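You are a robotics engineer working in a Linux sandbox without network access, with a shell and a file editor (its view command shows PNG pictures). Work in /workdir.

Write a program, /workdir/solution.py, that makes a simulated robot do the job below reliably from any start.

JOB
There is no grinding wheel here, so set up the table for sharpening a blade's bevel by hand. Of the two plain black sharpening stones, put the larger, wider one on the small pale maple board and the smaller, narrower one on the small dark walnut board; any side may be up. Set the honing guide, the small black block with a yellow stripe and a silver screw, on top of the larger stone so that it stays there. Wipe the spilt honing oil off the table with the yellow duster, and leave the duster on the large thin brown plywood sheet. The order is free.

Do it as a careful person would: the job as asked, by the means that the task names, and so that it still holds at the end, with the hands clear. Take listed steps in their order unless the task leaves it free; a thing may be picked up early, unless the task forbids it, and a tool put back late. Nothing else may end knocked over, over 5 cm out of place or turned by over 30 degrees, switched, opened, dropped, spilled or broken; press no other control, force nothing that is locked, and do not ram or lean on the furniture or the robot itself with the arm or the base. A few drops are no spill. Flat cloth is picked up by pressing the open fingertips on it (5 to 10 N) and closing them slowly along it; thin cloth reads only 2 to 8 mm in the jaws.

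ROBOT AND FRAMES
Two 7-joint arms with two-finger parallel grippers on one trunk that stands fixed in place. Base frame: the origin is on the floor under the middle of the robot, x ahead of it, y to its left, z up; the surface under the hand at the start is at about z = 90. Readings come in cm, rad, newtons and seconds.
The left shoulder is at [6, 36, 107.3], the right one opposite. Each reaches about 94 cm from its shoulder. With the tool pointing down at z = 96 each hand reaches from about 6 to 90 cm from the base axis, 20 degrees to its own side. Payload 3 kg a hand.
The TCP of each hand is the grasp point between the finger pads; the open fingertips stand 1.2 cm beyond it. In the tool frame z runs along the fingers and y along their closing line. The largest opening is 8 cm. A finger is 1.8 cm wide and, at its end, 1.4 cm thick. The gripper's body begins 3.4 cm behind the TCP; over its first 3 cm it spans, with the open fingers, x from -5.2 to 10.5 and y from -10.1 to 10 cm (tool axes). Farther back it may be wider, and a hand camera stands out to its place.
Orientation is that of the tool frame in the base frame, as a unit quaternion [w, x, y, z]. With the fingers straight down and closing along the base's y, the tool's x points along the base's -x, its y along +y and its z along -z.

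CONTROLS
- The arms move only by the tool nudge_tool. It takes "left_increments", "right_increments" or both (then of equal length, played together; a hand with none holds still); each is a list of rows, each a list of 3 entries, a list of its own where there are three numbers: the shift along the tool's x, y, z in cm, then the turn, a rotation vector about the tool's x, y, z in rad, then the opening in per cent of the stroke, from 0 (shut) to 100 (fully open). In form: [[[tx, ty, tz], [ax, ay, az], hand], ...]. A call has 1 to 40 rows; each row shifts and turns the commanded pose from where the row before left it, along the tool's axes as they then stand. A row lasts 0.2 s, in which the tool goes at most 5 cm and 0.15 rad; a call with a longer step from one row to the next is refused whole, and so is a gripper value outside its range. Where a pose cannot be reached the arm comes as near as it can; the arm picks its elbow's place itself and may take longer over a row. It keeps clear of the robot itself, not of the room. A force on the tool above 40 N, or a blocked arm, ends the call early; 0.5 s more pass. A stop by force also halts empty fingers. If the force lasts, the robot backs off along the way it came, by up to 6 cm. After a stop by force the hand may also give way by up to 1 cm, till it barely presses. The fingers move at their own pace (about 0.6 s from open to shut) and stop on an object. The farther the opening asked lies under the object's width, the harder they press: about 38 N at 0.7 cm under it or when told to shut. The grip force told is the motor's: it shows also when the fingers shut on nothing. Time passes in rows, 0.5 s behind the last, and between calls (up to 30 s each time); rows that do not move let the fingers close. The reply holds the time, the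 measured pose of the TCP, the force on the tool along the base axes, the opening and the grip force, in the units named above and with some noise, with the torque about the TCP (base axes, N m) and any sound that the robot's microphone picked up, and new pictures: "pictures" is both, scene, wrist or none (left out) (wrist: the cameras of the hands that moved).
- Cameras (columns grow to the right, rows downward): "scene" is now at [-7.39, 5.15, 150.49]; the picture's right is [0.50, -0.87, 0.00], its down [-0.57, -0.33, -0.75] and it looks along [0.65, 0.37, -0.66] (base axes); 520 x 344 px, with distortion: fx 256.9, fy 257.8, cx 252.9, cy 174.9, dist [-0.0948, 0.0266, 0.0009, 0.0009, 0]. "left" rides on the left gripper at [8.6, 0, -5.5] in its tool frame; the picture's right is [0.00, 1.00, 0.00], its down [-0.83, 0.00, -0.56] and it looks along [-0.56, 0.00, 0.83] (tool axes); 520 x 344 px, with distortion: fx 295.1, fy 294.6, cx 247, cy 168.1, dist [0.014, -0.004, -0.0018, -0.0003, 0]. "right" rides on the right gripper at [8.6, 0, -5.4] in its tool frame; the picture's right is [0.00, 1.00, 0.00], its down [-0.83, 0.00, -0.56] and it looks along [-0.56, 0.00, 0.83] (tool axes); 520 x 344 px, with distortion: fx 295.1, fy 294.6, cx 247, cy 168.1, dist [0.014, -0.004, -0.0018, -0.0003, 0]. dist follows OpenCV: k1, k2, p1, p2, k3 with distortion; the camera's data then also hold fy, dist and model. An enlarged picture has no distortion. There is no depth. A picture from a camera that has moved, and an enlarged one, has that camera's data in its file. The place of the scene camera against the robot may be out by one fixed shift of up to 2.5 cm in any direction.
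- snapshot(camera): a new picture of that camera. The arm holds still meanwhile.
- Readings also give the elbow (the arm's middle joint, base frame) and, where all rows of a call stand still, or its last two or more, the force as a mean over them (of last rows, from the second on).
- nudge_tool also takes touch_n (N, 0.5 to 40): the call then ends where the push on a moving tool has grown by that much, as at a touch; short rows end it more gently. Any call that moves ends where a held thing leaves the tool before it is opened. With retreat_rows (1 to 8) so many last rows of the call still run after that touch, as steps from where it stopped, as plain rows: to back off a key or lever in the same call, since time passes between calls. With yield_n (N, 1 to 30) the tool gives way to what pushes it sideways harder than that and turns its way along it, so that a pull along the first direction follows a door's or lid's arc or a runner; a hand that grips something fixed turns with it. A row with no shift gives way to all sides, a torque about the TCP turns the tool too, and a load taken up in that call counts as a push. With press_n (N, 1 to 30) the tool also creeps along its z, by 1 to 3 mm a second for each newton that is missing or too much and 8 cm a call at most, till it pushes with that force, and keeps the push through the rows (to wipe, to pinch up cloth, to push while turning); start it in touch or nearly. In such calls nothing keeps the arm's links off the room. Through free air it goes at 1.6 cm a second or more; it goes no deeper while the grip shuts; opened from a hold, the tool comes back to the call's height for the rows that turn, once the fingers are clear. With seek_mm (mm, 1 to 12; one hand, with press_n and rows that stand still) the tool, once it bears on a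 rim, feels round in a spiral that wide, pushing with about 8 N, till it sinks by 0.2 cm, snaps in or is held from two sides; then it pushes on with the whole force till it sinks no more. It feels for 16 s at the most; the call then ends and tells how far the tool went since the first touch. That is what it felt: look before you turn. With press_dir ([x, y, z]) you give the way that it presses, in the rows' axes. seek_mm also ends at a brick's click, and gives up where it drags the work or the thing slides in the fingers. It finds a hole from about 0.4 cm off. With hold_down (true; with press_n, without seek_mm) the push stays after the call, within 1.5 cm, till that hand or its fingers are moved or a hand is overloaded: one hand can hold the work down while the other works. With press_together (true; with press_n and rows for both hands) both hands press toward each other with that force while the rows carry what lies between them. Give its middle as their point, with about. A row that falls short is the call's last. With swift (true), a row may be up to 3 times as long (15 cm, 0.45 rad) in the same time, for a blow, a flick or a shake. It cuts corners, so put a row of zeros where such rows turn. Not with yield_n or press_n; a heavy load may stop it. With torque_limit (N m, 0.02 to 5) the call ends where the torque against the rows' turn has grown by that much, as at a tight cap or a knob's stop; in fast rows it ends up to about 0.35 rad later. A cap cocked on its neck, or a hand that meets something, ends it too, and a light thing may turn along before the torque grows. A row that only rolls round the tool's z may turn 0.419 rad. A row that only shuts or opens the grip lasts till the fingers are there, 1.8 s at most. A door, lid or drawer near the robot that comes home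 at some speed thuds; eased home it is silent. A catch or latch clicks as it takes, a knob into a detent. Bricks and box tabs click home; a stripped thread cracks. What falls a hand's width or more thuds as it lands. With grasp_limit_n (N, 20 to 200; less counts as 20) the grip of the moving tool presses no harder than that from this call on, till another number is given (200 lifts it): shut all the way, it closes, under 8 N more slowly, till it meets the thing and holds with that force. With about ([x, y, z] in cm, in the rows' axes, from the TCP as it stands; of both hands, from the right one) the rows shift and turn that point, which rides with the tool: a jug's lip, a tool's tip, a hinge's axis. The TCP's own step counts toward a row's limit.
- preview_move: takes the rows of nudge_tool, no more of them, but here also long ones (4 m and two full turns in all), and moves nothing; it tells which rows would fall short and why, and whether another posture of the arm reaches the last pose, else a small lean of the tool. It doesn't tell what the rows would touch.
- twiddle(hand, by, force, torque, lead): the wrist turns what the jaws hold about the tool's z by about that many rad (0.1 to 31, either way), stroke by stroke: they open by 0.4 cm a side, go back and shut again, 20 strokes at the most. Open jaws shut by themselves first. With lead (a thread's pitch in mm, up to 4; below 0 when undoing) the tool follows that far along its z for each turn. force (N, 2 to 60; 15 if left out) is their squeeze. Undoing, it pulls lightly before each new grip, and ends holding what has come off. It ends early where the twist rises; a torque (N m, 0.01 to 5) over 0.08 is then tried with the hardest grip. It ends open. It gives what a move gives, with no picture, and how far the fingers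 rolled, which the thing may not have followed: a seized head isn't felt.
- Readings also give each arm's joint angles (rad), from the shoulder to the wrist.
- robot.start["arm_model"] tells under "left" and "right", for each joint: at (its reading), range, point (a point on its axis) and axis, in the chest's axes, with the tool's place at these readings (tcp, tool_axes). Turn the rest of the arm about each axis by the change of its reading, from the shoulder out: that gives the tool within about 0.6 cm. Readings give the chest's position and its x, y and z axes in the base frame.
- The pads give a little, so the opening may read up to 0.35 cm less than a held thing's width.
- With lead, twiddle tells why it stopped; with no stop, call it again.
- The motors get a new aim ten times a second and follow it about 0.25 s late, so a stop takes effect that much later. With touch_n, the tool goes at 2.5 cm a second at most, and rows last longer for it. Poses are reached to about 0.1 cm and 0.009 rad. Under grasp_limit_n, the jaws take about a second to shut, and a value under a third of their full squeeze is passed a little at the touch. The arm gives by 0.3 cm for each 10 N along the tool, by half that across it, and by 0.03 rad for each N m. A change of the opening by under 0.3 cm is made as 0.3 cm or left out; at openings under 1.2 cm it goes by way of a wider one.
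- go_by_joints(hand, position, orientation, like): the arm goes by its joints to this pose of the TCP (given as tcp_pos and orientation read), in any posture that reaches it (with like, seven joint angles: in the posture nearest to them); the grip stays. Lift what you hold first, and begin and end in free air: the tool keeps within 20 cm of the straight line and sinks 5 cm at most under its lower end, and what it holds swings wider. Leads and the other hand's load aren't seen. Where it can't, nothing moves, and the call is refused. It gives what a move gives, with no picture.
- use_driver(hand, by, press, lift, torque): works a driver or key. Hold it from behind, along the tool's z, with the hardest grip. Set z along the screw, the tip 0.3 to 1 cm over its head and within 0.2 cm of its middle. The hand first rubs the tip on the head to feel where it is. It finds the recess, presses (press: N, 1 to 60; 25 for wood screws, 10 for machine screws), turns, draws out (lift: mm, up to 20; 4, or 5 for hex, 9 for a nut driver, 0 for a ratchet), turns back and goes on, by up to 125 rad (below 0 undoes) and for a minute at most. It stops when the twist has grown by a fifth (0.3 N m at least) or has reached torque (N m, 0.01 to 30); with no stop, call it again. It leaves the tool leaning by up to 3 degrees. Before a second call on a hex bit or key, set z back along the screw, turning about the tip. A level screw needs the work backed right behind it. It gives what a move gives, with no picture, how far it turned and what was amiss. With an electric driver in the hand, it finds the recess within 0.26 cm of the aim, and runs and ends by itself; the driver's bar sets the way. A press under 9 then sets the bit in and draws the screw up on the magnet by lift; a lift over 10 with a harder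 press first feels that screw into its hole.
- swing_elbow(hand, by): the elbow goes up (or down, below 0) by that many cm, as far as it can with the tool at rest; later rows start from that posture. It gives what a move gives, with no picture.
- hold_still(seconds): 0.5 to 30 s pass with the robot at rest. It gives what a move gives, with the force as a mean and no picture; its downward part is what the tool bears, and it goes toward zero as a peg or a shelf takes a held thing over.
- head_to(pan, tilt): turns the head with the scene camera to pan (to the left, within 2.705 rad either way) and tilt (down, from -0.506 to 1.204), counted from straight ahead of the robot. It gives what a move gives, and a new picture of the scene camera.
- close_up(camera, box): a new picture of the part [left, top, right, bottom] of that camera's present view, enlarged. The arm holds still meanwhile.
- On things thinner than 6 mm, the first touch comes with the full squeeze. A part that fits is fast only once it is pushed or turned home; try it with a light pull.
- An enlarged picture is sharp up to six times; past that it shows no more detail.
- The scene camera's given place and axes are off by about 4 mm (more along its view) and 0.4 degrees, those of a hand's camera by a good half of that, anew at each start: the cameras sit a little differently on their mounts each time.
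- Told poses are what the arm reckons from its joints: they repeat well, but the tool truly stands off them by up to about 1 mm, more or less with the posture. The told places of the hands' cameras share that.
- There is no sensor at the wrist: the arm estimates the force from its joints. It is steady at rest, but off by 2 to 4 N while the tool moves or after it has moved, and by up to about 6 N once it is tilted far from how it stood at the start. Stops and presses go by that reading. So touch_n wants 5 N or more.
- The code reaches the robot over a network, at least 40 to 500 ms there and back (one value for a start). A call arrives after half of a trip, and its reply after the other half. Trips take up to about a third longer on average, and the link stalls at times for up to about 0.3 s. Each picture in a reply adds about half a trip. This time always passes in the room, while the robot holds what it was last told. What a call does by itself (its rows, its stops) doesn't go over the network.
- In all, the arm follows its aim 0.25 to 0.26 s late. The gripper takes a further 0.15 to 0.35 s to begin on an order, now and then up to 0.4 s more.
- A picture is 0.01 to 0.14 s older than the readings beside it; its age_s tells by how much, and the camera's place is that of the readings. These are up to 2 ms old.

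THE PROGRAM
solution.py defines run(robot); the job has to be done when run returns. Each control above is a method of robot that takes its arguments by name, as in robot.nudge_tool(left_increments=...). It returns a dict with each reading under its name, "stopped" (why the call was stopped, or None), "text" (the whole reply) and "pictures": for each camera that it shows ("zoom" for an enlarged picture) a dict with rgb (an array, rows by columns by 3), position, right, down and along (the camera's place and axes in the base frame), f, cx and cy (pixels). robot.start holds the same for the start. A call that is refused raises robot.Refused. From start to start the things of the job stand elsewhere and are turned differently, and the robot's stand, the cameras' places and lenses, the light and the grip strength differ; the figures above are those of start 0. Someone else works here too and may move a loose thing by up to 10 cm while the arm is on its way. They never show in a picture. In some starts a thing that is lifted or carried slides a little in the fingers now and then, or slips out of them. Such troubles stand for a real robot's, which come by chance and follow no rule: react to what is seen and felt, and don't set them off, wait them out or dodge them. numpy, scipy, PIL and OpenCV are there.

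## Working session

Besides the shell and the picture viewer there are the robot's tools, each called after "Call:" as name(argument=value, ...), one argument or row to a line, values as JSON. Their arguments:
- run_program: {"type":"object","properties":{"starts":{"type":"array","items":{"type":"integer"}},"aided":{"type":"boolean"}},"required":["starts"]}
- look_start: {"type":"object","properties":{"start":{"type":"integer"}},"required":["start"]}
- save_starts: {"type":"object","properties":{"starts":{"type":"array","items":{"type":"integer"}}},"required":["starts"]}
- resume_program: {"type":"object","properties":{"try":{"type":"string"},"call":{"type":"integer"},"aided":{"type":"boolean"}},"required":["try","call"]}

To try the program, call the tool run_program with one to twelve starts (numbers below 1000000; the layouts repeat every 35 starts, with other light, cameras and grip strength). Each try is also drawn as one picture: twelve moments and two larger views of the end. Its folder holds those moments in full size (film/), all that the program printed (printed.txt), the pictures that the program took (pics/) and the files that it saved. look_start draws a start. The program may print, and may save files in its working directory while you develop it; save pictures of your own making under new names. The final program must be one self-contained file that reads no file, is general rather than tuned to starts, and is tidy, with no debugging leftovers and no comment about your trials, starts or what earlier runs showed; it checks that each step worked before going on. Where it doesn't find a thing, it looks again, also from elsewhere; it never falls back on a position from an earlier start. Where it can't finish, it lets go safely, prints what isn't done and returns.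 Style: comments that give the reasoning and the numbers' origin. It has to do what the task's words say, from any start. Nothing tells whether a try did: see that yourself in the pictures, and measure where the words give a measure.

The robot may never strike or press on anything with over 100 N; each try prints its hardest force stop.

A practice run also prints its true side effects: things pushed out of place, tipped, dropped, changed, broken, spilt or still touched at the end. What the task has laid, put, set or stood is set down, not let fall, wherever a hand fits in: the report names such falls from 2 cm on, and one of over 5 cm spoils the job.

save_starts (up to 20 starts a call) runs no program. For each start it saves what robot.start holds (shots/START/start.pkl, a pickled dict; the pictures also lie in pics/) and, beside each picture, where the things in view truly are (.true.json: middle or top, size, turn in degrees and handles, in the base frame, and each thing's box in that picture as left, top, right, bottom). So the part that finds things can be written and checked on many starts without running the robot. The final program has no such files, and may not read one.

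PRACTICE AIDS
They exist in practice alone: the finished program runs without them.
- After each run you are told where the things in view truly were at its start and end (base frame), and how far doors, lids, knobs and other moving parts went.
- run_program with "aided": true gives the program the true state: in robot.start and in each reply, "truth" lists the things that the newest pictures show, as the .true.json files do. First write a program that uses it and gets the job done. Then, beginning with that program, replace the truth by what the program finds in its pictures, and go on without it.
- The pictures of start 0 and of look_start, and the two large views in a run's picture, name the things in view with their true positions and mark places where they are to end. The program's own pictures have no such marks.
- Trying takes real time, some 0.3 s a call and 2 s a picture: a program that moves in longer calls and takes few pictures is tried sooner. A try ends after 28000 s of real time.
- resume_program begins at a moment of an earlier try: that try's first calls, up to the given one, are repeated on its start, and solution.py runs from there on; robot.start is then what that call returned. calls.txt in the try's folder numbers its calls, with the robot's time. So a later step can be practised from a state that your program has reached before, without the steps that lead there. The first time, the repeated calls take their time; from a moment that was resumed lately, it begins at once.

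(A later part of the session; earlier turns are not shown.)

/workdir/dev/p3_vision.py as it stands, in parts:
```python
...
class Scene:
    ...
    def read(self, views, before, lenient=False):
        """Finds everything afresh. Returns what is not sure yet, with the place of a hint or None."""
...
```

```bash
cd /workdir; sed -n 300,600p dev/p6_job.py
```

```text
            if pose is None:
                return False
            if np.linalg.norm(pose[:2] - before[:2]) < 0.7:
                break
        if hand.move(backed_off(pose, APPROACH - 1.5), pose, step=0.5, touch_n=TOUCH + 2):
            raise Trouble(f"the fingers met something on their way to the {name}")
        if not self.stayed(hand, name, 0.9):
            hand.move(backed_off(pose, APPROACH), step=2.0)
            return False
        # Slowly, so that the jaws push the block to their middle and square it without tipping it.
        hand.jaws(grip.width - 0.9, rows=5)
        # The guide may lie on another side than it seemed, and the jaws may have met its screw.
        least, most = (2.2, 4.8) if name == GUIDE else (grip.width - 0.5, grip.width + 0.3)
        if not least < hand.width < most:
            hand.jaws(grip.opening, rows=4)
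            raise Trouble(f"the jaws found something other than the {name}")
        hand.opening, hand.load = 0.0, replace(grip, width=hand.width)
        hand.move(shifted(pose, HOVER * UP), step=0.7)
        self.check_load(hand)
        return True

    def check_load(self, hand):
        if abs(hand.width - hand.load.width) > 0.5:
            raise Trouble(f"the {hand.load.block.name} has slipped out of the fingers")

    def set_down(self, hand, placing):
        """Carries the block to its place, makes sure that its support is still there, and lets go."""
        grip, name = hand.load, hand.load.block.name
        for _ in range(4):
            self.carry(hand, self.viewpoints(hand, placing))
            if grip.seen_at(placing).foot < TABLE + 0.5:
                break
            planned = self.things[BELONGS_ON[name]]
            pose = moved_along(placing, planned, self.find_support(hand))
            if pose is not None and np.isfinite(placing_cost(hand.arm, grip, pose, Obstacles(self.others(name), 0.2))):
                placing = pose
                break
            choice = best_placing(hand.arm, grip, self.home_spots(name), Obstacles(self.others(name)), placing[3])
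            if choice is None:
                raise Trouble(f"the place for the {name} is out of reach now")
            placing = choice[1]
        else:
            raise Trouble(f"the place for the {name} does not stay put")
        hand.move(shifted(placing, HOVER * UP), step=1.5, turn=0.1)
        self.check_load(hand)
        self.let_go(hand, placing)
        if not self.stayed(hand, name, 2.0):
            self.doubt = True

    def viewpoints(self, hand, placing):
        """Just over the place; but the guide would hide the stone from there, so it rather waits beside it."""
        over = shifted(placing, HOVER * UP)
        if hand.load.seen_at(placing).foot < TABLE + 4:
            return [over]
        beside = np.array([shifted(over, side * heading(placing[3] + np.pi / 2)) for side in (-5.0, 5.0)])
        gaps = Obstacles(self.others(GUIDE)).clearance(hand.arm, beside, hand.load.width, hand.load)
        cost = hand.arm.solve(beside)[1] + gap_cost(gaps) + 0.05 * np.linalg.norm(beside[:, :2] - hand.pose[:2], axis=1)
        return [beside[i] for i in np.argsort(cost) if np.isfinite(cost[i])] + [over]

    def find_support(self, hand):
        """Looks for what the held block is to go on; from higher up if that is not in view."""
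        name = BELONGS_ON[hand.load.block.name]
        try:
            return self.look_at(hand, name)
        except Trouble:
            hand.move(*hand.arm.rising(hand.pose, hand.pose[2] + 10), step=2.0)
            return self.look_at(hand, name)

    def carry(self, hand, poses):
        """Takes the held block to the first of the poses to which there is a way."""
        name = hand.load.block.name
        for pose in poses:
            if way := carrying_way(hand.arm, hand.load, hand.pose, pose, self.others(name), self.on_bench):
                hand.move(*way, step=2.5, turn=0.12)
                self.check_load(hand)
                return
        raise Trouble(f"there is no way to carry the {name}")

    def let_go(self, hand, placing):
        """Lowers the block till it stands, opens slowly so that it can settle, and draws back."""
        grip, deepest = hand.load, shifted(placing, -1.2 * UP)
        for _ in range(6):
            before = hand.pose[2]
            if not hand.move(deepest, step=0.15, touch_n=TOUCH):
                raise Trouble(f"there is nothing under the {grip.block.name}")
            # The force reading wanders by some newtons, so an early touch counts only if it repeats.
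            if hand.pose[2] < placing[2] + 0.25 or before - hand.pose[2] < 0.3:
                break
        self.check_load(hand)
        pose = hand.pose
        hand.jaws(grip.width + 0.6, rows=3)
        hand.load = None
        self.fallen.discard(grip.block.name)
        self.things[grip.block.name] = replace(grip.seen_at(pose), foot=grip.seen_at(placing).foot)
        hand.jaws(grip.opening, rows=2)
        hand.move(backed_off(pose, 4), backed_off(pose, APPROACH), step=1.0)

    # ---- the duster

    def strokes(self):
        """Corners of a back-and-forth path over the oil and 1.5 cm beyond it. The lanes, a finger's
        width apart, run along the nearest thing and come to it last, so that the cloth trails behind
        the fingers instead of being shoved against it."""
        nearest, yaws = min(self.things.values(), key=self.oil.distance), np.arange(72) * np.pi / 36
        axes = turned(yaws[nearest.inset(self.oil.xy + heading(yaws)[:, :2]).argmax()])[:2, :2]
        across, along = ((self.oil.points - self.oil.xy) @ axes).T
        low, high, corners = across.min() - 1.5, across.max() + 0.5, []
        for i, lane in enumerate(np.linspace(low, high, int(np.ceil((high - low) / 1.8)) + 1)):
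            apart = np.abs(across - lane)
            beside = along[apart < apart.min() + 1.5]
            corners += [(lane, end) for end in (beside.min() - 1.5, beside.max() + 1.5)[::1 - 2 * (i % 2)]]
        # Corners are drawn toward the oil's middle as far as keeps the fingers 2 cm from everything.
        tries = self.oil.xy + np.linspace(1, 0, 21)[:, None, None] * (np.array(corners) @ axes.T)
        gaps = -np.max([box.inset(tries) for box in self.things.values()], axis=0)
        return tries[np.minimum(gaps, 2.0).argmax(0), np.arange(len(corners))]

    def plan_pinch(self, arm):
        """The pinch nearest the cloth's middle with both fingertips on cloth, best at one height."""
        boards = [self.things[name] for name in BOARD_SIZE]
        offsets = [np.zeros(2)] + [r * heading(arm.bearing(self.cloth.xy) + np.pi + a)[:2]
                                   for r in (2, 4, 6, 8) for a in (0, -0.6, 0.6)]
        places = [(*(self.cloth.xy + d), support_height(self.cloth.xy + d, boards) + 0.3, 0.45 * np.linalg.norm(d))
                  for d in offsets]

        def charge(poses):
            feet = np.array(list(product((-1.5, 1.5), (-6.0, -4.0, 0.0, 4.0, 6.0), (0.0,))))
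            feet = poses[:, None, :3] + feet @ turned(poses[:, 3]).transpose(0, 2, 1)
            bare, step = 1 - self.cloth.covers(feet).mean(1), np.ptp(support_height(feet[..., :2], boards), axis=1)
            return np.where((bare > 0.5) | (step > 0.7), np.inf, 12 * bare + 4 * step)

        in_way = [box for box in self.things.values()
                  if box.name in BLOCK_SIZE or box.name != PLYWOOD and box.inset(self.cloth.xy) < 0]
        return best_cloth_pose(arm, places, Obstacles(in_way), 8.0, charge=charge)

    def plan_wiping(self, arm, from_yaw):
        """The pose at the beginning of the strokes."""
        corners = self.strokes()
        return best_cloth_pose(arm, [(*corners[0], TABLE + 0.8, 0)], Obstacles(self.things.values()), 1.0, from_yaw,
                               np.pad(corners - corners[0], ((0, 0), (0, 1))))

    def plan_laying(self, arm, from_yaw):
        """On the plywood; if that is out of this arm's reach, on the wiped place for the other one."""
        sheet = self.things[PLYWOOD]
        inward = -heading(arm.bearing(sheet.xy))[:2]
        places = [(*(sheet.xy + r * inward), sheet.top + 1.5, 0.8 * r) for r in (0, 1.5, 3)]
        if self.spill is not None and np.linalg.norm(self.cloth.xy - self.spill.xy) > 8:
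            places.append((*self.spill.xy, TABLE + 1.5, 8.0))
        return best_cloth_pose(arm, places, Obstacles(self.others(PLYWOOD)), 5.0, from_yaw)

    def plan_duster(self):
        plans = []
        for arm in self.arms:
            if not (pinch := self.plan_pinch(arm)):
                continue
            wipe = self.plan_wiping(arm, pinch[1][3]) if self.oil.area else (0.0, None)
            if lay := wipe and self.plan_laying(arm, (pinch[1] if wipe[1] is None else wipe[1])[3]):
                plans.append(Dusting(pinch[0] + wipe[0] + lay[0], arm, pinch[1], wipe[1], lay[1]))
        return min(plans, key=lambda plan: plan.cost, default=None)

    def use_duster(self, plan):
        """Pinches the duster up if it still lies as planned, wipes if need be, and lays it down."""
        arm, pinch = plan.arm, plan.pinch
        hand = self.take_turn(arm, [pose for pose in (pinch, plan.wipe, plan.lay) if pose is not None])
        hand.travel(arm.raised(pinch, TRAVEL))
        hand.jaws(8.0)
        for height in (None, pinch[2] + 14):
            if height:
                hand.move(arm.raised(pinch, height))
            if self.missed[DUSTER] < 3 and not self.duster_stayed(hand.look()):
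                self.missed[DUSTER] += 1
                self.doubt = True
                return
        self.pinch_up(hand, pinch)
        # Half the cloth's diagonal hangs down, and as much more as the pinch is off its middle.
        hang = CLOTH_RADIUS + np.linalg.norm(pinch[:2] - self.cloth.xy)
        height = max(box.bulk.top for box in self.things.values()) + hang + 2
        self.lift_cloth(hand, height)
        if plan.wipe is not None:
            self.lower_cloth(hand, plan.wipe, height)
            self.wipe(hand, plan.wipe)
            self.lift_cloth(hand, height)
        self.lower_cloth(hand, plan.lay, height)
        hand.jaws(5.0, rows=3)
        hand.load = None
        self.fallen.discard(DUSTER)
        hand.move(*arm.rising(hand.pose, TRAVEL + 4)[1:], step=2.5)
        self.doubt = True

    def pinch_up(self, hand, pinch):
        """Presses the open fingertips on the cloth, with the 5 to 10 N that it takes, and shuts them in 4 s."""
        hand.move(shifted(pinch, 3 * UP), step=3.0)
        hand.move(shifted(pinch, -0.6 * UP), step=0.3, touch_n=TOUCH)
        openings = [8.0] * 4 + [*np.linspace(7.6, 0, 20)] + [0.0] * 3
        hand.nudge([(np.zeros(3), np.zeros(3), cm) for cm in openings], **hand.pressing(7))
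        hand.opening, hand.load = 0.0, DUSTER

    def check_cloth(self, hand):
        if hand.width < CLOTH_IN_JAWS:
            raise Trouble("the duster is not in the fingers")

    def lift_cloth(self, hand, height):
        hand.move(*hand.arm.rising(hand.pose, height)[1:], step=2.0)
        self.check_cloth(hand)

    def lower_cloth(self, hand, pose, height):
        """Over the place, high enough for the cloth to hang clear of all, then down onto it."""
        arm = hand.arm
        top, *way = arm.rising(pose, height)[:0:-1]
        allowed = arm.stretch(np.array([hand.pose, top])).max()
        hand.move(*(arm.drawn_in(step, allowed) for step in between([hand.pose, top], 8.0, 0.4)), step=3.0)
        self.check_cloth(hand)
        hand.move(*way, shifted(pose, 3 * UP), step=2.5)
        hand.move(pose, step=0.4, touch_n=TOUCH)
        self.check_cloth(hand)

    def wipe(self, hand, pose):
        """Rubs over the oil. Whether all of it has gone, the next survey shows."""
        press = hand.pressing(6)
        hand.nudge([(np.zeros(3), np.zeros(3), 0.0)] * 3, **press)
        for corners in np.array_split(self.strokes()[1:], 2):
            hand.move(*([*xy, hand.pose[2], *pose[3:]] for xy in corners), step=1.5, **press)
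            self.check_cloth(hand)
        self.oil = Patch([], self.oil.cell)

    # ---- the whole

    def recover(self):
        """After any trouble: whatever is still held is set down, and both hands come up."""
        for hand in self.hands.values():
            hand.call("hold_still", seconds=0.5)
            grip = hand.load
            if isinstance(grip, Grip) and abs(hand.width - grip.width) < 1.0:
                self.put_aside(hand)
            elif grip == DUSTER and hand.width > CLOTH_IN_JAWS:
                pose = hand.pose
                hand.move(shifted(pose, (TABLE + 5 - pose[2]) * UP), step=1.0, touch_n=TOUCH + 2)
            if hand.load is not None:
                self.fallen.add(DUSTER if grip == DUSTER else grip.block.name)
                hand.jaws(min(8.0, hand.width + FINGER_ROOM), rows=3)
                hand.load = None
            hand.rise(among_things=True)

    def put_aside(self, hand):
        """Sets the held block down on a free place or, failing that, right where it is."""
        name = hand.load.block.name
        self.things[name] = hand.held
        spots, obstacles = self.parking_spots(name), Obstacles(self.others(name))
        if choice := best_placing(hand.arm, hand.load, spots, obstacles, hand.pose[3]):
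            with suppress(Trouble):
                self.carry(hand, [shifted(choice[1], HOVER * UP)])
        self.check_load(hand)
        below = support_height(hand.held.xy, self.others(name))
        self.let_go(hand, shifted(hand.pose, (below - hand.held.foot) * UP))

    def work(self):
        """Goes on till a survey shows everything done, or three of them show no way to go on."""
        stuck = 0
        for _ in range(70):                           # the job without mishaps takes under 10 rounds
            try:
                if self.doubt or not (self.surveyed or self.to_do()):
                    self.recover()
                    self.survey()
                if plan := self.next_plan():
                    self.move_block(plan) if isinstance(plan, Move) else self.use_duster(plan)
                elif self.surveyed and (not self.to_do() or (stuck := stuck + 1) == 3):
                    return
                else:
                    self.doubt = True
            except (Trouble, self.robot.Refused) as trouble:
                print(f"Trouble: {trouble}.")
                self.doubt = True
                if self.vain_surveys >= 5:
                    break
        with suppress(Trouble, self.robot.Refused):
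            self.recover()


def run(robot):
    job = Job(robot)
    job.work()
    for item in job.undone():
        print(f"Not done: {item}.")
```

```bash
cd /workdir; cp -r dev dev_bak3; cat dev/pc.py dev/t_s24.py dev/t_s24b.py dev/t_v6.py dev/par.sh dev/vt.py dev/lg.py; cat /tmp/ed1.py | head -20; ls runs | tail -30; cat dev/b_final.sh dev/b_dev.sh
```

```text
"""pictures of a clean run (no log hook) as log entries"""
from vt import *
def load_pics(d):
    out=[]
    for f in sorted(glob.glob(f'/workdir/runs/{d}/pics/*_*.png')):
        cam=f[:-4].split('_')[-1]
        if cam=='scene': continue
        p=json.load(open(f[:-4]+'.json')); p['rgb']=np.ascontiguousarray(cv2.imread(f)[...,::-1])
        C=np.column_stack([p[k] for k in('right','down','along')]); M=np.column_stack([[0,1,0],[-.829,0,-.559],[-.559,0,.829]])
        A=_R.from_matrix(C@M.T).as_matrix(); pos=np.array(p['position'])-A@[8.6,0,-5.45]; q=_R.from_matrix(A).as_quat()
        out.append(dict(n=int(os.path.basename(f)[:3]),cam=cam,pic=p,tag='',reading={cam+'_tcp_pos':pos,cam+'_orientation':[q[3],*q[:3]],cam+'_gripper_width':8.}))
    return out
from vt import _R
from pc import *
exec(build('p1_geom','p2_arm','p3_vision'))
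L=load_pics(sys.argv[1]); print([(e['n'],e['cam'][0],e['reading'][e['cam']+'_tcp_pos'].round().tolist()) for e in L[:14]])
_rf=Finder.refit; M={}
def rf(s,b):
    f=_rf(s,b); M[b.name]=f; return f
Finder.refit=rf
V,T=balanced(L[:8],globals()); S=Scene()
for k in (8,10):
    V=[View(e['pic'],mkhand(e)).balance(T[e['cam']]) for e in L[:k]]
    un=S.read(V,{},k>8); print(k,'unsure',list(un)); [print('  ',n,b.xy.round(1),b.size,b.foot,'%.2f/%.0f'%(M[n].merit,M[n].found)) for n,b in S.things.items()]
ims=[]
for e,v in zip(L[:12],[View(e['pic'],mkhand(e)) for e in L[:12]]):
    im=cv2.undistort(e['pic']['rgb'],v.lens,np.array(e['pic']['dist'])); im=(255*(im/255.)**.7).astype(np.uint8)
    for n,c in((LARGE,(255,0,0)),(SMALL,(0,255,0)),(GUIDE,(0,128,255))): cv2.polylines(im,[cv2.convexHull(np.clip(v.project(S.things[n].corners()),-3000,3000).astype(np.int32))],True,c,1)
    ims.append(im)
z=np.dstack([S.zone*200]*3).astype(np.uint8)[:344,50:570]; 
sheet(ims[:11]+[z],'s24.png',cols=3)
from pc import *
exec(build('p1_geom','p2_arm','p3_vision'))
L=load_pics('012_start24'); V,T=balanced(L[:8],globals()); S=Scene()
V=[View(e['pic'],mkhand(e)).balance(T[e['cam']]) for e in L[:10]]; S.read(V,{},True); ims=[]
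true=Box(SMALL,BLOCK_SIZE[SMALL],np.array([26.5,51.]),np.radians(20),90.)
for e,w in zip(L[10:12],(8,5.2)):
    e['reading']['left_gripper_width']=w
    v=View(e['pic'],mkhand(e)).balance(T['left']); F=S.finder(v,SMALL,None); b=S.things[SMALL]
    st=F.refit(b); fo=F.search((np.linalg.norm(PLAN-b.xy,axis=-1)<12)&widened(S.zone,1),[b.size])
    for f in [st,F.refit(true)]+fo[:3]: print(e['n'],f.box.xy.round(1),round(np.degrees(f.box.yaw)),'%.1f %.1f %.1f m%.2f'%(f.found,f.wrong,f.seen,f.merit))
    S.follow(v,SMALL,None,False)
    im=cv2.undistort(e['pic']['rgb'],v.lens,np.array(e['pic']['dist'])); im=(255*(im/255.)**.6).astype(np.uint8); im[~v.valid]//=2
    for bb,c in((true,(0,255,0)),(S.things[SMALL],(255,0,0))): cv2.polylines(im,[cv2.convexHull(v.project(bb.corners()).astype(np.int32))],True,c,1)
    ims.append(im)
sheet(ims,'s24.png',cols=2,sc=1.4)
"""all surveys of all runs, no prior: margin between the true place and the best rival"""
from vt import *
exec(build('p1_geom','p2_arm','p3_vision'))
sets=sorted(os.path.basename(d) for pat in sys.argv[1].split(',') for d in glob.glob('/workdir/runs/'+pat) if os.path.exists(d+'/log.pkl'))[int(sys.argv[-2])::int(sys.argv[-1])]
_rf=Finder.refit; M={}; _se=Finder.search; C={}
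def rf(s,b):
    f=_rf(s,b); M[b.name]=f; return f
def se(s,*a):
    r=_se(s,*a); C[s.name]=r; return r
Finder.refit=rf; Finder.search=se
for d in sets:
    L=load_log(d); V0,T=balanced(L[1:9],globals()); S=Scene(); B=tboxes(L[0]['truth'],globals()); grp=[]; seen=set(); outs=[]
    for i,e in enumerate(L):
        B.update(tboxes(e['truth'],globals()))
        if 'look_around' not in e['tag'] and i>2 and not d.startswith(('005','006')): continue
        if i<3: continue
        grp.append(e)
        if len(grp)<6: continue
        key=tuple(np.round(np.concatenate([b.xy for b in B.values()])/2)); g,grp=grp,[]
        if key in seen: continue
        seen.add(key)
        if i<9: g=g+L[1:3]
        V=[View(e['pic'],mkhand(e)).balance(T[e['cam']]) for e in g]
        un=S.read(V,{}); out=''
        for n in B:
            g=S.things.get(n); er=np.linalg.norm(g.centre-B[n].centre) if g else 99
            ok=[f.rank for f in C[n] if np.linalg.norm(f.box.centre-B[n].centre)<1.5]
            riv=[f for f in C[n] if np.linalg.norm(f.box.xy-B[n].xy)>3 and not(n in(LARGE,SMALL) and np.linalg.norm(f.box.xy-B[LARGE if n==SMALL else SMALL].xy)<3)]
            m=max(ok,default=0)-(riv[0].rank if riv else 0)
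            if er>.9 or n in un or m<.15: out+=' |%s '%n[:2]+('%.2f/%.0f e%.1f m%.2f'%(M[n].merit,M[n].found,er,m)+(' r%s'%riv[0].box.xy.round().astype(int) if riv and m<.15 else '')+' UN'*(n in un) if g else 'MISS')
        outs.append(f'#{i}'+out if out else '.')
    print(d[:3],d[9:],*outs,flush=True)
cd /workdir/dev; export OMP_NUM_THREADS=1 OPENBLAS_NUM_THREADS=1; python3 "$@" 0 2 > /tmp/a.txt 2>&1 & cd /workdir/dev; python3 "$@" 1 2 > /tmp/b.txt 2>&1; wait; cat /tmp/a.txt /tmp/b.txt
"""helpers for vision development"""
import sys,glob,os,time,json,pickle
sys.path.insert(0,'/workdir/dev')
from lg import *
def build(*parts):
    src=''.join(open(f'/workdir/dev/{p}.py').read() for p in parts)
    return src
NAMES={'honing guide':'honing guide','figured maple sample':'maple board','walnut cover plate':'walnut board','thin plywood offcut':'plywood sheet'}
def tboxes(truth,G):
    out={}
    for t in truth or []:
        n=t['name']; name=NAMES.get(n)
        if n=='sharpening stone': name=G['LARGE'] if max(t['size'])>10.65 else G['SMALL']
        if not name: continue
        if name in G['BOARD_SIZE']: out[name]=G['Box'](name,G['BOARD_SIZE'][name],np.array(t['centre'][:2]),np.radians(t['yaw']+90),t['foot_top_z'][0])
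        else: out[name]=G['Box'](name,G['BLOCK_SIZE'][name],np.array(t['centre'][:2]),np.radians(t['yaw']),t['foot_top_z'][0])
    return out
def survey_sets():
    return sorted([os.path.basename(d) for d in glob.glob('/workdir/runs/00[56]_*')],key=lambda s:int(s.split('start')[1]))
def oil_of(truth):
    d=[t for t in truth if 'duster' in t['name']][0]; cc=np.array(d['centre'][:2]); a=0 if cc[1]>50 else -np.pi/4
    R=np.array([[np.cos(a),-np.sin(a)],[np.sin(a),np.cos(a)]]); return cc+R@[-15.4,-18.5]
from types import SimpleNamespace as NS
from scipy.spatial.transform import Rotation as _R
def mkhand(e):
    r=e['reading']; c=e['cam']; q=r[c+'_orientation']
    return NS(width=r[c+'_gripper_width'],pose=np.array(r[c+'_tcp_pos']),axes=_R.from_quat([*q[1:],q[0]]).as_matrix(),name=c)
def crop(e,v,boxes,S=4,half=130,cols=((0,255,0),(255,0,0),(0,128,255)),G=None):
    im=cv2.undistort(e['pic']['rgb'],v.lens,np.array(e['pic']['dist'])); c=v.project(boxes[0].centre)
    im=im.copy(); im[~v.valid]//=2
    M=np.array([[S,0,half-S*c[0]],[0,S,half-S*c[1]]]); im=cv2.warpAffine(im,M,(2*half,2*half),flags=cv2.INTER_CUBIC)
    im=(255*(im/255.)**.7).astype(np.uint8)
    for b,col in zip(boxes,cols):
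        uv=np.clip((v.project(b.corners())-c)*S+half,-5000,5000)
        cv2.polylines(im,[cv2.convexHull(uv.astype(np.int32))],True,col,1)
    return im
def balanced(E,G):
    V=[G['View'](e['pic'],mkhand(e)) for e in E]; T={}
    for c in ('left','right'):
        vs=[v for v,e in zip(V,E) if e['cam']==c]
        if vs: T[c]=G['bench_tint'](vs)
        for v in vs: v.balance(T[c])
    return V,T
import pickle,cv2,numpy as np
def load_log(d):
    L=pickle.load(open(f'/workdir/runs/{d}/log.pkl','rb'))
    for e in L:
        e['pic']['rgb']=np.ascontiguousarray(cv2.imdecode(e['pic']['rgb'],1)[...,::-1])
    return L
def sheet(ims,out,cols=4,sc=1.0,labels=None):
    o=[]
    for k,im in enumerate(ims):
        if im.ndim==2: im=np.dstack([im]*3)
        im=np.ascontiguousarray(np.clip(im,0,255).astype(np.uint8)[...,::-1])
        if sc!=1: im=cv2.resize(im,None,fx=sc,fy=sc,interpolation=cv2.INTER_AREA if sc<1 else cv2.INTER_CUBIC)
        if labels: cv2.putText(im,str(labels[k]),(3,12),0,0.4,(0,255,255),1)
        o.append(im)
    h=max(i.shape[0] for i in o); w=max(i.shape[1] for i in o)
    rows=(len(o)+cols-1)//cols
    M=np.zeros((rows*h,cols*w,3),np.uint8)
    for k,i in enumerate(o): M[k//cols*h:k//cols*h+i.shape[0],k%cols*w:k%cols*w+i.shape[1]]=i
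    cv2.imwrite('/workdir/view/'+out,M)
def sub(path, old, new):
    s=open(path).read(); assert s.count(old)==1,(path,s.count(old),old[:60]); open(path,'w').write(s.replace(old,new))
P2,P4,P5,P6='p2_arm.py','p4_plan.py','p5_motion.py','p6_job.py'
sub(P2,'''        # The robot will not bring a hand nearer to its other arm than a ball of 14 cm radius
        # round that shoulder and a column of 11.5 cm above it, as preview_move tells.
        levels = np.arange(-13.0, 36.0, 2.0)[:, None, None]
        radii = np.maximum(np.sqrt(np.maximum(0, 14.0 ** 2 - levels ** 2)), 11.5 * (levels > 0))
        shell = levels * UP + radii * heading(np.linspace(-np.pi / 2, np.pi / 2, 13))
        self.other_arm = shell.reshape(-1, 3) + self.shoulder * (1, -1, 1)
''','')
sub(P2,'''    def raised(self, pose, height):
        """The pose brought up to that height, and inward as far as it must come to stay in reach.

        The wrist sits 21.2 cm behind the TCP and 8.8 cm to the side, toward the shoulder. Up to
        68.5 cm from the shoulder it leaves the elbow comfortably bent.
        """
        lifted = shifted(pose, max(0.0, height - pose[2]) * UP)
        poses = np.array([pose] + [shifted(lifted, -inward * heading(self.bearing(pose))) for inward in range(30)])
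        fingers = tool_axes(pose)[:, 2]
        hub = poses[:, :3] - 21.2 * fingers - self.shoulder
010_start15
010_start16
010_start19
010_start4
010_start6
010_start9
011_start70
011_start72
011_start73
011_start74
011_start75
011_start77
011_start78
011_start82
011_start83
011_start86
011_start88
011_start89
012_start20
012_start21
012_start22
012_start23
012_start24
012_start25
012_start26
012_start27
012_start28
012_start29
012_start30
012_start31
cd /workdir; cat dev/p1_geom.py dev/p2_arm.py dev/p3_vision.py dev/p4_plan.py dev/p5_motion.py dev/p6_job.py > solution.py
cd /workdir; cat dev/p1_geom.py dev/p2_arm.py dev/p3_vision.py dev/p4_plan.py dev/p5_motion.py dev/p6_job.py dev/hook_log.py > solution.py
```

```bash
cd /workdir; cat dev/t_g6.py dev/t_oil.py dev/fake2.py; ls runs/012_start24* ; cat runs/012_start24*/calls.txt | cut -c1-200 | head -80
```

```text
"""near looks at the guide: what follow() makes of them"""
from vt import *
exec(build('p1_geom','p2_arm','p3_vision'))
sets=sorted(os.path.basename(d) for pat in sys.argv[1].split(',') for d in glob.glob('/workdir/runs/'+pat))[int(sys.argv[-2])::int(sys.argv[-1])]
n=0
for d in sets:
    L=load_log(d); V0,T=balanced(L[1:9],globals()); S=Scene(); S.read(V0,{})
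    for e in L:
        if not e['tag'].startswith(('look_at<pick_up','look_at<stayed')): continue
        t=[t for t in e['truth'] or [] if t['name']=='honing guide']
        if not t: continue
        t=t[0]; hp=np.array(e['reading'][e['cam']+'_tcp_pos']); th={n:Box(n,*x) for n,x in e['extra']['things'].items()}
        if min(BLOCK_SIZE,key=lambda n:np.linalg.norm(th[n].xy-hp[:2])-.5*(n==GUIDE and th[n].foot>99))!=GUIDE: continue
        v=View(e['pic'],mkhand(e)).balance(T[e['cam']]); S.things=dict(th); n+=1
        k=('lying ' if t['tilt']>45 else '')+('top' if t['centre'][2]>99 else 'far' if hp[2]>112 else 'mid' if hp[2]>96 else 'in')
        try: S.follow(v,GUIDE,None,False)
        except Trouble: print(d,e['n'],k,'TROUBLE'); continue
        b=S.things[GUIDE]; er=np.linalg.norm(b.xy-t['centre'][:2])
        if b.size[2]!=3.0 or er>.9 or t['tilt']>45: print(d,e['n'],k,b.size,'e%.1f'%er)
print(n)
"""oil place before/after, rectified from the survey pictures"""
from vt import *
exec(build('p1_geom','p2_arm','p3_vision'))
sets=sorted(os.path.basename(d) for d in glob.glob('/workdir/runs/'+sys.argv[1])); ims=[]; lab=[]
for d in sets:
    L=load_log(d); V0,T=balanced(L[1:9],globals()); S=Scene(); S.read(V0,{}) if not L[0]['truth'] else 0
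    c=oil_of(L[0]['truth']) if L[0]['truth'] else S.spill.xy
    last=[e for e in L if 'look_around' in e['tag']][-6:]
    for E in (L[3:9],last):
        best=None
        for e in E:
            v=View(e['pic'],mkhand(e)); pl=c+np.stack(np.meshgrid(*[np.arange(-9,9,.1)]*2,indexing='ij'),-1)
            sc=v.sample(v.valid,pl,TABLE).mean()*100-np.linalg.norm(v.position[:2]-c)*.3
            if best is None or sc>best[0]: best=(sc,v.sample(cv2.undistort(e['pic']['rgb'],v.lens,np.array(e['pic']['dist'])),pl,TABLE))
        ims.append(best[1]); lab.append(d[9:])
sheet(ims,'oil.png',cols=8,labels=lab)
"""Kinematic stand-in with random layouts; vision replaced by truth + noise."""
import sys,json,pickle,copy,os,time,io,contextlib,types,traceback
import numpy as np
from scipy.spatial.transform import Rotation as Rot
S=types.ModuleType('S'); sys.modules['S']=S
exec(compile(''.join(open(f'/workdir/dev/{p}.py').read() for p in 'p1_geom p2_arm p3_vision p4_plan p5_motion p6_job'.split()),'sol','exec'),S.__dict__)
from S import *
NM={'honing guide':GUIDE,'figured maple sample':MAPLE,'walnut cover plate':WALNUT,'thin plywood offcut':PLYWOOD}
STANDS=[(0,(57.2,70),0),(0,(52.2,70),8),(0,(47.2,75.2),18),(0,(42.2,80),12),(0,(42.2,80),4),(0,(57.2,80),7)]+[(-45,(93.5,26.7),k) for k in(1,3,9,11,14)]+[(-45,(93.5,5.5),k) for k in(13,16,19)]+[(-45,(93.5,16),2)]
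def square(c,yaw,h=10.8):
    g=np.array(list(product(np.arange(-h,h,.4),repeat=2))); return Patch(c+g@turned(yaw)[:2,:2].T,.4)
def disc(c,r):
    g=np.array(list(product(np.arange(-r,r,.4),repeat=2))); return Patch(c+g[np.hypot(*g.T)<r],.4)
def apart(a,b,gap):
    return max(a.inset(b.surface(.7)).max(),b.inset(a.surface(.7)).max())<-gap
class Fake:
    class Refused(Exception): pass
    def __init__(s,n):
        s.rng=r=np.random.default_rng(n); s.notes=[]; s.B={}
        if n<20:
            k=n; th=sum((json.load(open(f'/workdir/shots/{n}/pics/000_{c}.true.json'))['things'] for c in('scene','left','right')),[])
            for t in th:
                name=NM.get(t['name']) or (t['name']=='sharpening stone' and (LARGE if max(t['size'])>10.65 else SMALL))
                if name: s.B[name]=Box(name,{**BOARD_SIZE,**BLOCK_SIZE}[name],np.array(t['centre'][:2]),np.radians(t['yaw']+90*(name in BOARD_SIZE)),90.)
                if 'duster' in t['name']: c=np.array(t['centre'][:2]); a=0 if c[1]>50 else -45
        else: a,c,k=STANDS[r.integers(len(STANDS))]
        s.a=a=np.radians(a); s.c=c=np.array(c); s.R0=R=turned(a)[:2,:2]; s.cloth=square(c,a+.15); s.oil=disc(c+R@(-15.4,-18.5)+R@(-1,1),3.1)
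        while n>=20 and len(s.B)<6:
            s.B={}
            for name,lo,hi in ((PLYWOOD,(-1,-67),(6,-59)),(MAPLE,(-7,-43),(12,-29)),(WALNUT,(0,-28),(12,-14)),(LARGE,(-21,-68),(4,-9)),(SMALL,(-21,-68),(2,-9)),(GUIDE,(-21,-68),(-4,-35))):
                for _ in range(50):
                    yaw=r.uniform(0,np.pi) if name!=PLYWOOD else r.choice([0,np.pi/2,np.pi/2])+r.normal(0,.05)
                    b=Box(name,{**BOARD_SIZE,**BLOCK_SIZE}[name],c+R@r.uniform(lo,hi),a+yaw,90.)
                    if all(apart(b,o,1.5) for o in s.B.values()) and s.oil.distance(b)>1 and (name in BOARD_SIZE or s.cloth.distance(b)>1): s.B[name]=b; break
        s.start=pickle.load(open(f'/workdir/shots/{k}/start.pkl','rb')); s.arms={h:Arm(s.start,h) for h in HANDS}
        s.p={h:np.array(s.start[h+'_tcp_pos']) for h in HANDS}; s.R={h:np.diag([-1.,1,-1]) for h in HANDS}; s.w={h:8. for h in HANDS}; s.held={h:None for h in HANDS}; s.t=0
        s.slip=r.uniform(5,200) if n>=1000 and r.random()<.6 else 1e9; s.mover=r.integers(1,12) if n>=1000 and r.random()<.6 else -1; s.down=None
    def note(s,t):
        if t not in s.notes: s.notes.append(t); print('!',t)
    def on_table(s,xy):
        x,y=(xy-s.c)@s.R0; return -22<x<16 and -69<y<15
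    def rd(s,stopped=None):
        r={'t':s.t,'stopped':stopped,'text':''}
        for h in HANDS:
            q=Rot.from_matrix(s.R[h]).as_quat()
            r.update({h+'_tcp_pos':s.p[h].round(2).tolist(),h+'_orientation':[q[3],*q[:3]],h+'_gripper_width':round(s.w[h],2)})
        return r
    def hold_still(s,seconds): return s.rd()
    def pose(s,h):
        A=s.R[h]; yaw=np.arctan2(-A[0,1],A[1,1]); return s.arms[h].wound([*s.p[h],yaw,np.arctan2(A[:,2]@heading(yaw),-A[2,2])])
    def go_by_joints(s,hand,position,orientation,like):
        s.p[hand]=np.array(position); s.R[hand]=Rot.from_quat([*orientation[1:],orientation[0]]).as_matrix(); s.t+=3
        s.check(hand,[s.pose(hand)])
        if position[2]<125:
            s.mover-=1
            if s.mover==0: s.move_thing()
        return s.rd()
    def move_thing(s):
        name=s.rng.choice(list(s.B)); b=s.B[name]
        if b.foot>90 or any(o.foot>90 and b.inset(o.xy)>0 for o in s.B.values()) or s.cloth.distance(b)<0: return
        for _ in range(30):
            m=replace(b,xy=b.xy+s.rng.uniform(4,10)*heading(s.rng.uniform(0,7))[:2])
            if s.on_table(m.xy) and all(apart(m,o,1.) for o in s.B.values() if o is not b) and s.cloth.distance(m)>1 and (not s.oil.area or s.oil.distance(m)>1):
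                s.B[name]=m; print('# moved',name[:2]); return
    def check(s,h,poses):
        arm=s.arms[h]; poses=np.array(poses); J,c=arm.solve(poses); tcp=arm.forward(J)[0]
        if np.isinf(c).any():
            import inspect
            i=np.linalg.norm(tcp-poses[:,:3],axis=1).argmax(); e=np.linalg.norm(tcp[i]-poses[i,:3]); i=i if e>.2 else np.argmax(np.isinf(c))
            st=[fr.function for fr in inspect.stack()[1:12] if fr.function not in('call','nudge','move','play','nudge_tool','go_by_joints','check')][:2]
            el=arm.forward(J)[2][i,3]-arm.shoulder
            s.note(f"{'REACH' if e>1.5 else 'limit'} {'<'.join(st)} e{e:.1f} {poses[i].round(1).tolist()} q{J[i].round(1).tolist()} out{arm.side*el[1]:.0f}".replace(', ',','))
        o=s.arms['left' if h=='right' else 'right']
        if arm.leeway(poses).min()<-.7: s.note('SHOULDER')
        if np.linalg.norm(poses[:,:2]-s.p[o.hand][:2],axis=1).min()<27: s.note('HANDS')
        hn=s.held[h] and s.held[h][0]
        bl=[b for b in s.B.values() if b.name!=hn and b.name in BLOCK_SIZE and b.name!=s.near(h)]
        if bl and Obstacles(bl).clearance(arm,poses,s.w[h]).min()<-.1: s.note('HIT')
    def near(s,h):
        return min(BLOCK_SIZE,key=lambda n:np.linalg.norm(s.B[n].centre+[0,0,s.B[n].size[2]/2]-s.p[h]))
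    def drop(s,h,slip):
        name=s.held[h][0]; s.held[h]=None; r=s.rng
        if name==DUSTER:
            xy=s.p[h][:2] if s.down is None or slip else .45*s.p[h][:2]+.55*s.down
            s.cloth=disc(xy+r.normal(0,1.3,2),r.uniform(6,7.7)); return
        b=s.B[name]; others=[o for o in s.B.values() if o.name!=name]
        if slip:
            x,y,z=BLOCK_SIZE[name]
            for k in range(200):
                size=[(x,y,z),(z,x,y),(y,z,x)][r.integers(3) if name==GUIDE or r.random()<.5 else 0]
                m=replace(b,size=size,xy=b.xy+r.normal(0,2+k*.05,2),yaw=r.uniform(0,3.2),foot=90.)
                on=[o for o in others if not apart(m,o,0.1)]
                if s.on_table(m.xy) and (not on or len(on)==1 and on[0].name in BOARD_SIZE and on[0].inset(m.xy)>1.5): break
            b=m; others=[o for o in others if o.name in BOARD_SIZE]
        s.B[name]=replace(b,foot=float(support_height(b.xy,[o for o in others if o.top<b.foot+3])))
    def nudge_tool(s,**k):
        h='left' if 'left_increments' in k else 'right'; rows=k[h+'_increments']; assert 0<len(rows)<=40; s.t+=.7; poses=[]; why=None
        for d,a,g in rows:
            assert np.linalg.norm(d)<=5 and np.linalg.norm(a)<=.15
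            s.t+=.2; s.p[h]=s.p[h]+s.R[h]@d; s.R[h]=s.R[h]@Rot.from_rotvec(a).as_matrix(); w=g/12.5; poses.append(s.pose(h))
            if s.held[h] is None and w<s.w[h]:
                for n in BLOCK_SIZE:
                    b=s.B[n]
                    if np.linalg.norm(s.p[h][:2]-b.xy)<1.9 and b.foot<s.p[h][2]<b.top:
                        al=s.R[h][:,1]@b.axes; wd=b.size[np.abs(al).argmax()]
                        if w<wd:
                            b=replace(b,yaw=b.yaw+wrap(poses[-1][3]-b.yaw,np.pi/2)); s.held[h]=(n,((b.centre-s.p[h])@s.R[h])*(1,0,1),s.R[h].T@b.axes,wd)
                if 'press_n' in k and w<.8 and s.cloth.covers(s.p[h]):
                    s.held[h]=(DUSTER,None,None,.8); s.hang=np.linalg.norm(s.cloth.points-s.p[h][:2],axis=1).max() if s.cloth.area>300 else 17
            if s.held[h] and w>s.held[h][3]: s.drop(h,False)
            s.w[h]=s.held[h][3] if s.held[h] else w
            if s.held[h]:
                if 'press_n' not in k and 'touch_n' not in k: s.slip-=np.linalg.norm(d)*(.3 if s.held[h][0]==DUSTER else 1)
                if s.held[h][0]==DUSTER:
                    if s.p[h][2]-s.hang>90: s.down=s.p[h][:2].copy()
                    if 'press_n' in k and s.oil.area and np.linalg.norm(s.oil.xy-s.p[h][:2])<2: s.oil=Patch([],.1)
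                else:
                    n,c,A,_=s.held[h]; c=s.p[h]+s.R[h]@c; A=s.R[h]@A; b=s.B[n]; b=s.B[n]=replace(b,xy=c[:2],yaw=np.arctan2(A[1,0],A[0,0]),foot=c[2]-b.size[2]/2)
                    others=[o for o in s.B.values() if o.name!=n]; sup=support_height(b.surface(.7)[:,:2],others).max()
                    if b.foot<sup-.02 and 'touch_n' in k: why='as was asked'; break
                    if b.foot<sup-.35: s.note('LOADHIT')
                if s.slip<0:
                    s.slip=1e9; print('# slip',s.held[h][0][:2]); s.drop(h,True); s.w[h]=0.; why='the held thing left the tool'; break
        s.check(h,poses[::2]+poses[-1:]); return s.rd(why)
    def seen(s,name,sd=.22):
        b=s.B[name]; return replace(b,xy=b.xy+s.rng.normal(0,sd,2),yaw=b.yaw+s.rng.normal(0,.04 if name in BLOCK_SIZE else .01))
    def verdict(s):
        B=s.B; out=[n[:2] for n in BLOCK_SIZE if abs(B[n].foot-B[BELONGS_ON[n]].top)>.1 or B[BELONGS_ON[n]].inset(B[n].xy)<.3]
        return out+['oil']*bool(s.oil.area)+['du']*bool(B[PLYWOOD].inset(s.cloth.xy)<4)
class NoView:
    def __init__(s,*a): pass
    def balance(s,t): return s
S.View=NoView; S.bench_tint=lambda v:0; Hand.look=lambda h:NoView()
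def read(j,views,before,lenient=False):
    f=j.robot; j.things={n:f.seen(n) for n in f.B}; j.cloth=f.cloth; j.oil=f.oil; j.spill=j.spill or f.oil
    j.zone=np.zeros(PLAN.shape[:2],bool); x,y=np.moveaxis((PLAN-f.c)@f.R0,2,0); j.zone=(x>-25)&(x<17)&(y>-72)&(y<25)|(f.B[PLYWOOD].inset(PLAN)>0); return {}
def follow(j,view,name,held,lenient):
    if j.robot.B[name].size!=j.things[name].size: raise Trouble('not there')
    j.things[name]=j.robot.seen(name,.18)
Job.read=read; Job.follow=follow; Job.duster_stayed=lambda j,v:True
Job.gone=lambda j,v,n,h:np.linalg.norm(j.robot.B[n].xy-j.things[n].xy)>2.5 and min(np.linalg.norm(j.things[n].xy-p[:2]) for p in j.robot.p.values() if p[2]<125 or 1)<20
_sd=Job.set_down
def sd(j,hand,*a):
    placing=[x for x in a if isinstance(x,np.ndarray)][0]
    print('#',hand.name[0],hand.load.block.name[:2],'park' if hand.load.seen_at(placing).foot<90.4 else 'home','t%.0f'%np.degrees(placing[4]),placing[:2].round(0)); _sd(j,hand,*a)
Job.set_down=sd; _ud=Job.use_duster
def ud(j,plan):
    arm,p,w,l=plan.arm,plan.pinch,plan.wipe,plan.lay
    print('# du',arm.hand[0],'off %.1f'%np.linalg.norm(p[:2]-j.cloth.xy),'wipe' if w is not None else '','lay%.0f t%.0f'%(np.linalg.norm(l[:2]-j.things[PLYWOOD].xy),np.degrees(l[4]))); _ud(j,plan)
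Job.use_duster=ud
def one(n):
    f=Fake(n); t0=time.time(); o=io.StringIO()
    with contextlib.redirect_stdout(o):
        try: S.run(f)
        except Exception: print('CRASH',traceback.format_exc()[-700:])
    v=f.verdict(); return f"{n} {'FAIL%s'%v if v else 'ok'} t={f.t:.0f} cpu={time.time()-t0:.0f} "+' | '.join(l.replace('# ','') for l in o.getvalue().split('\n') if l)
if __name__=='__main__':
    for n in list(eval(sys.argv[1]))[int(sys.argv[-2])::int(sys.argv[-1])]: print(one(n),flush=True)
calls.txt
film
film.png
pics
printed.txt
solution.py
1 1.3 s hold_still
2 2.6 s hold_still
3 4.2 s go_by_joints
4 6.8 s go_by_joints
5 7.2 s snapshot
6 9.7 s nudge_tool
7 10.0 s snapshot
8 12.1 s nudge_tool
9 12.4 s snapshot
10 12.9 s snapshot
11 15.4 s nudge_tool
12 15.7 s snapshot
13 17.9 s nudge_tool
14 18.2 s snapshot
15 32.1 s go_by_joints
16 32.4 s snapshot
17 35.1 s go_by_joints
18 35.4 s snapshot
19 66.1 s go_by_joints
20 68.0 s go_by_joints
21 68.3 s snapshot
22 70.7 s nudge_tool
23 71.0 s snapshot
24 73.5 s nudge_tool
25 77.7 s go_by_joints
26 79.6 s go_by_joints
27 81.4 s nudge_tool
28 81.7 s snapshot
29 83.6 s nudge_tool
30 83.8 s snapshot
31 85.9 s nudge_tool
32 89.2 s nudge_tool
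33 100.6 s nudge_tool
34 104.4 s nudge_tool
35 107.6 s nudge_tool
36 110.7 s nudge_tool
37 112.0 s hold_still
38 115.3 s nudge_tool
39 122.1 s nudge_tool
40 124.7 s nudge_tool
41 126.0 s hold_still
42 128.4 s go_by_joints
43 130.6 s go_by_joints
44 130.9 s snapshot
45 133.4 s nudge_tool
46 133.8 s snapshot
47 135.9 s nudge_tool
48 136.2 s snapshot
49 136.7 s snapshot
50 140.0 s nudge_tool
51 140.3 s snapshot
52 142.7 s nudge_tool
53 142.9 s snapshot
54 153.0 s go_by_joints
55 153.3 s snapshot
56 156.0 s go_by_joints
57 156.3 s snapshot
58 168.1 s hold_still
59 169.4 s hold_still
60 172.9 s go_by_joints
61 174.4 s go_by_joints
62 174.6 s snapshot
63 177.2 s nudge_tool
64 177.5 s snapshot
65 179.7 s nudge_tool
66 180.0 s snapshot
67 180.4 s snapshot
68 183.0 s nudge_tool
69 183.3 s snapshot
70 185.5 s nudge_tool
71 185.8 s snapshot
72 203.3 s hold_still
73 204.6 s hold_still
74 206.5 s go_by_joints
75 208.4 s go_by_joints
76 208.7 s snapshot
77 211.3 s nudge_tool
78 211.6 s snapshot
79 213.8 s nudge_tool
80 214.1 s snapshot
```

```bash
cd /workdir/dev; cat > ed.py <<'E'
def sub(path, old, new):
    s=open(path).read(); assert s.count(old)==1,(path,s.count(old),old[:60]); open(path,'w').write(s.replace(old,new))
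P1,P2,P3,P4,P5,P6=['/workdir/dev/'+p+'.py' for p in 'p1_geom p2_arm p3_vision p4_plan p5_motion p6_job'.split()]
E
python3 t_s24.py 012_start24
```

```text
[(0, 'l', [38.0, 41.0, 124.0]), (0, 'r', [48.0, 7.0, 120.0]), (6, 'r', [43.0, 1.0, 134.0]), (8, 'r', [38.0, -3.0, 134.0]), (11, 'r', [33.0, -9.0, 134.0]), (12, 'l', [57.0, 44.0, 134.0]), (14, 'l', [51.0, 43.0, 134.0]), (17, 'l', [44.0, 42.0, 134.0]), (20, 'r', [28.0, 8.0, 122.0]), (22, 'r', [31.0, 3.0, 122.0]), (26, 'l', [32.0, 52.0, 119.0]), (28, 'l', [32.0, 53.0, 104.0]), (35, 'l', [47.0, 75.0, 119.0]), (37, 'l', [47.0, 75.0, 106.0])]
8 unsure ['smaller stone']
   maple board [48.4 37.6] (15.0, 10.0, 1.8) 90.0 0.98/296
   walnut board [47.  56.7] (14.0, 9.0, 1.2) 90.0 0.85/138
   plywood sheet [49.  10.9] (28.0, 23.0, 0.6) 90.0 0.90/498
   larger stone [33.5  8.8] (4.6, 2.6, 10.8) 90.0 0.91/75
   smaller stone [27.5  8.2] (2.6, 10.5, 3.4) 90.0 0.48/49
   honing guide [33.9  1.9] (3.0, 7.0, 2.6) 90.0 0.53/45
10 unsure []
   maple board [48.3 37.4] (15.0, 10.0, 1.8) 90.0 0.98/375
   walnut board [47.3 57.7] (14.0, 9.0, 1.2) 90.0 0.88/147
   plywood sheet [49.  10.7] (28.0, 23.0, 0.6) 90.0 0.86/610
   larger stone [33.5  8.7] (4.6, 2.6, 10.8) 90.0 0.89/127
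   smaller stone [26.5 51. ] (3.4, 2.6, 10.5) 90.0 0.58/24
   honing guide [27.3  9.7] (7.0, 2.6, 3.0) 90.0 0.73/83
```

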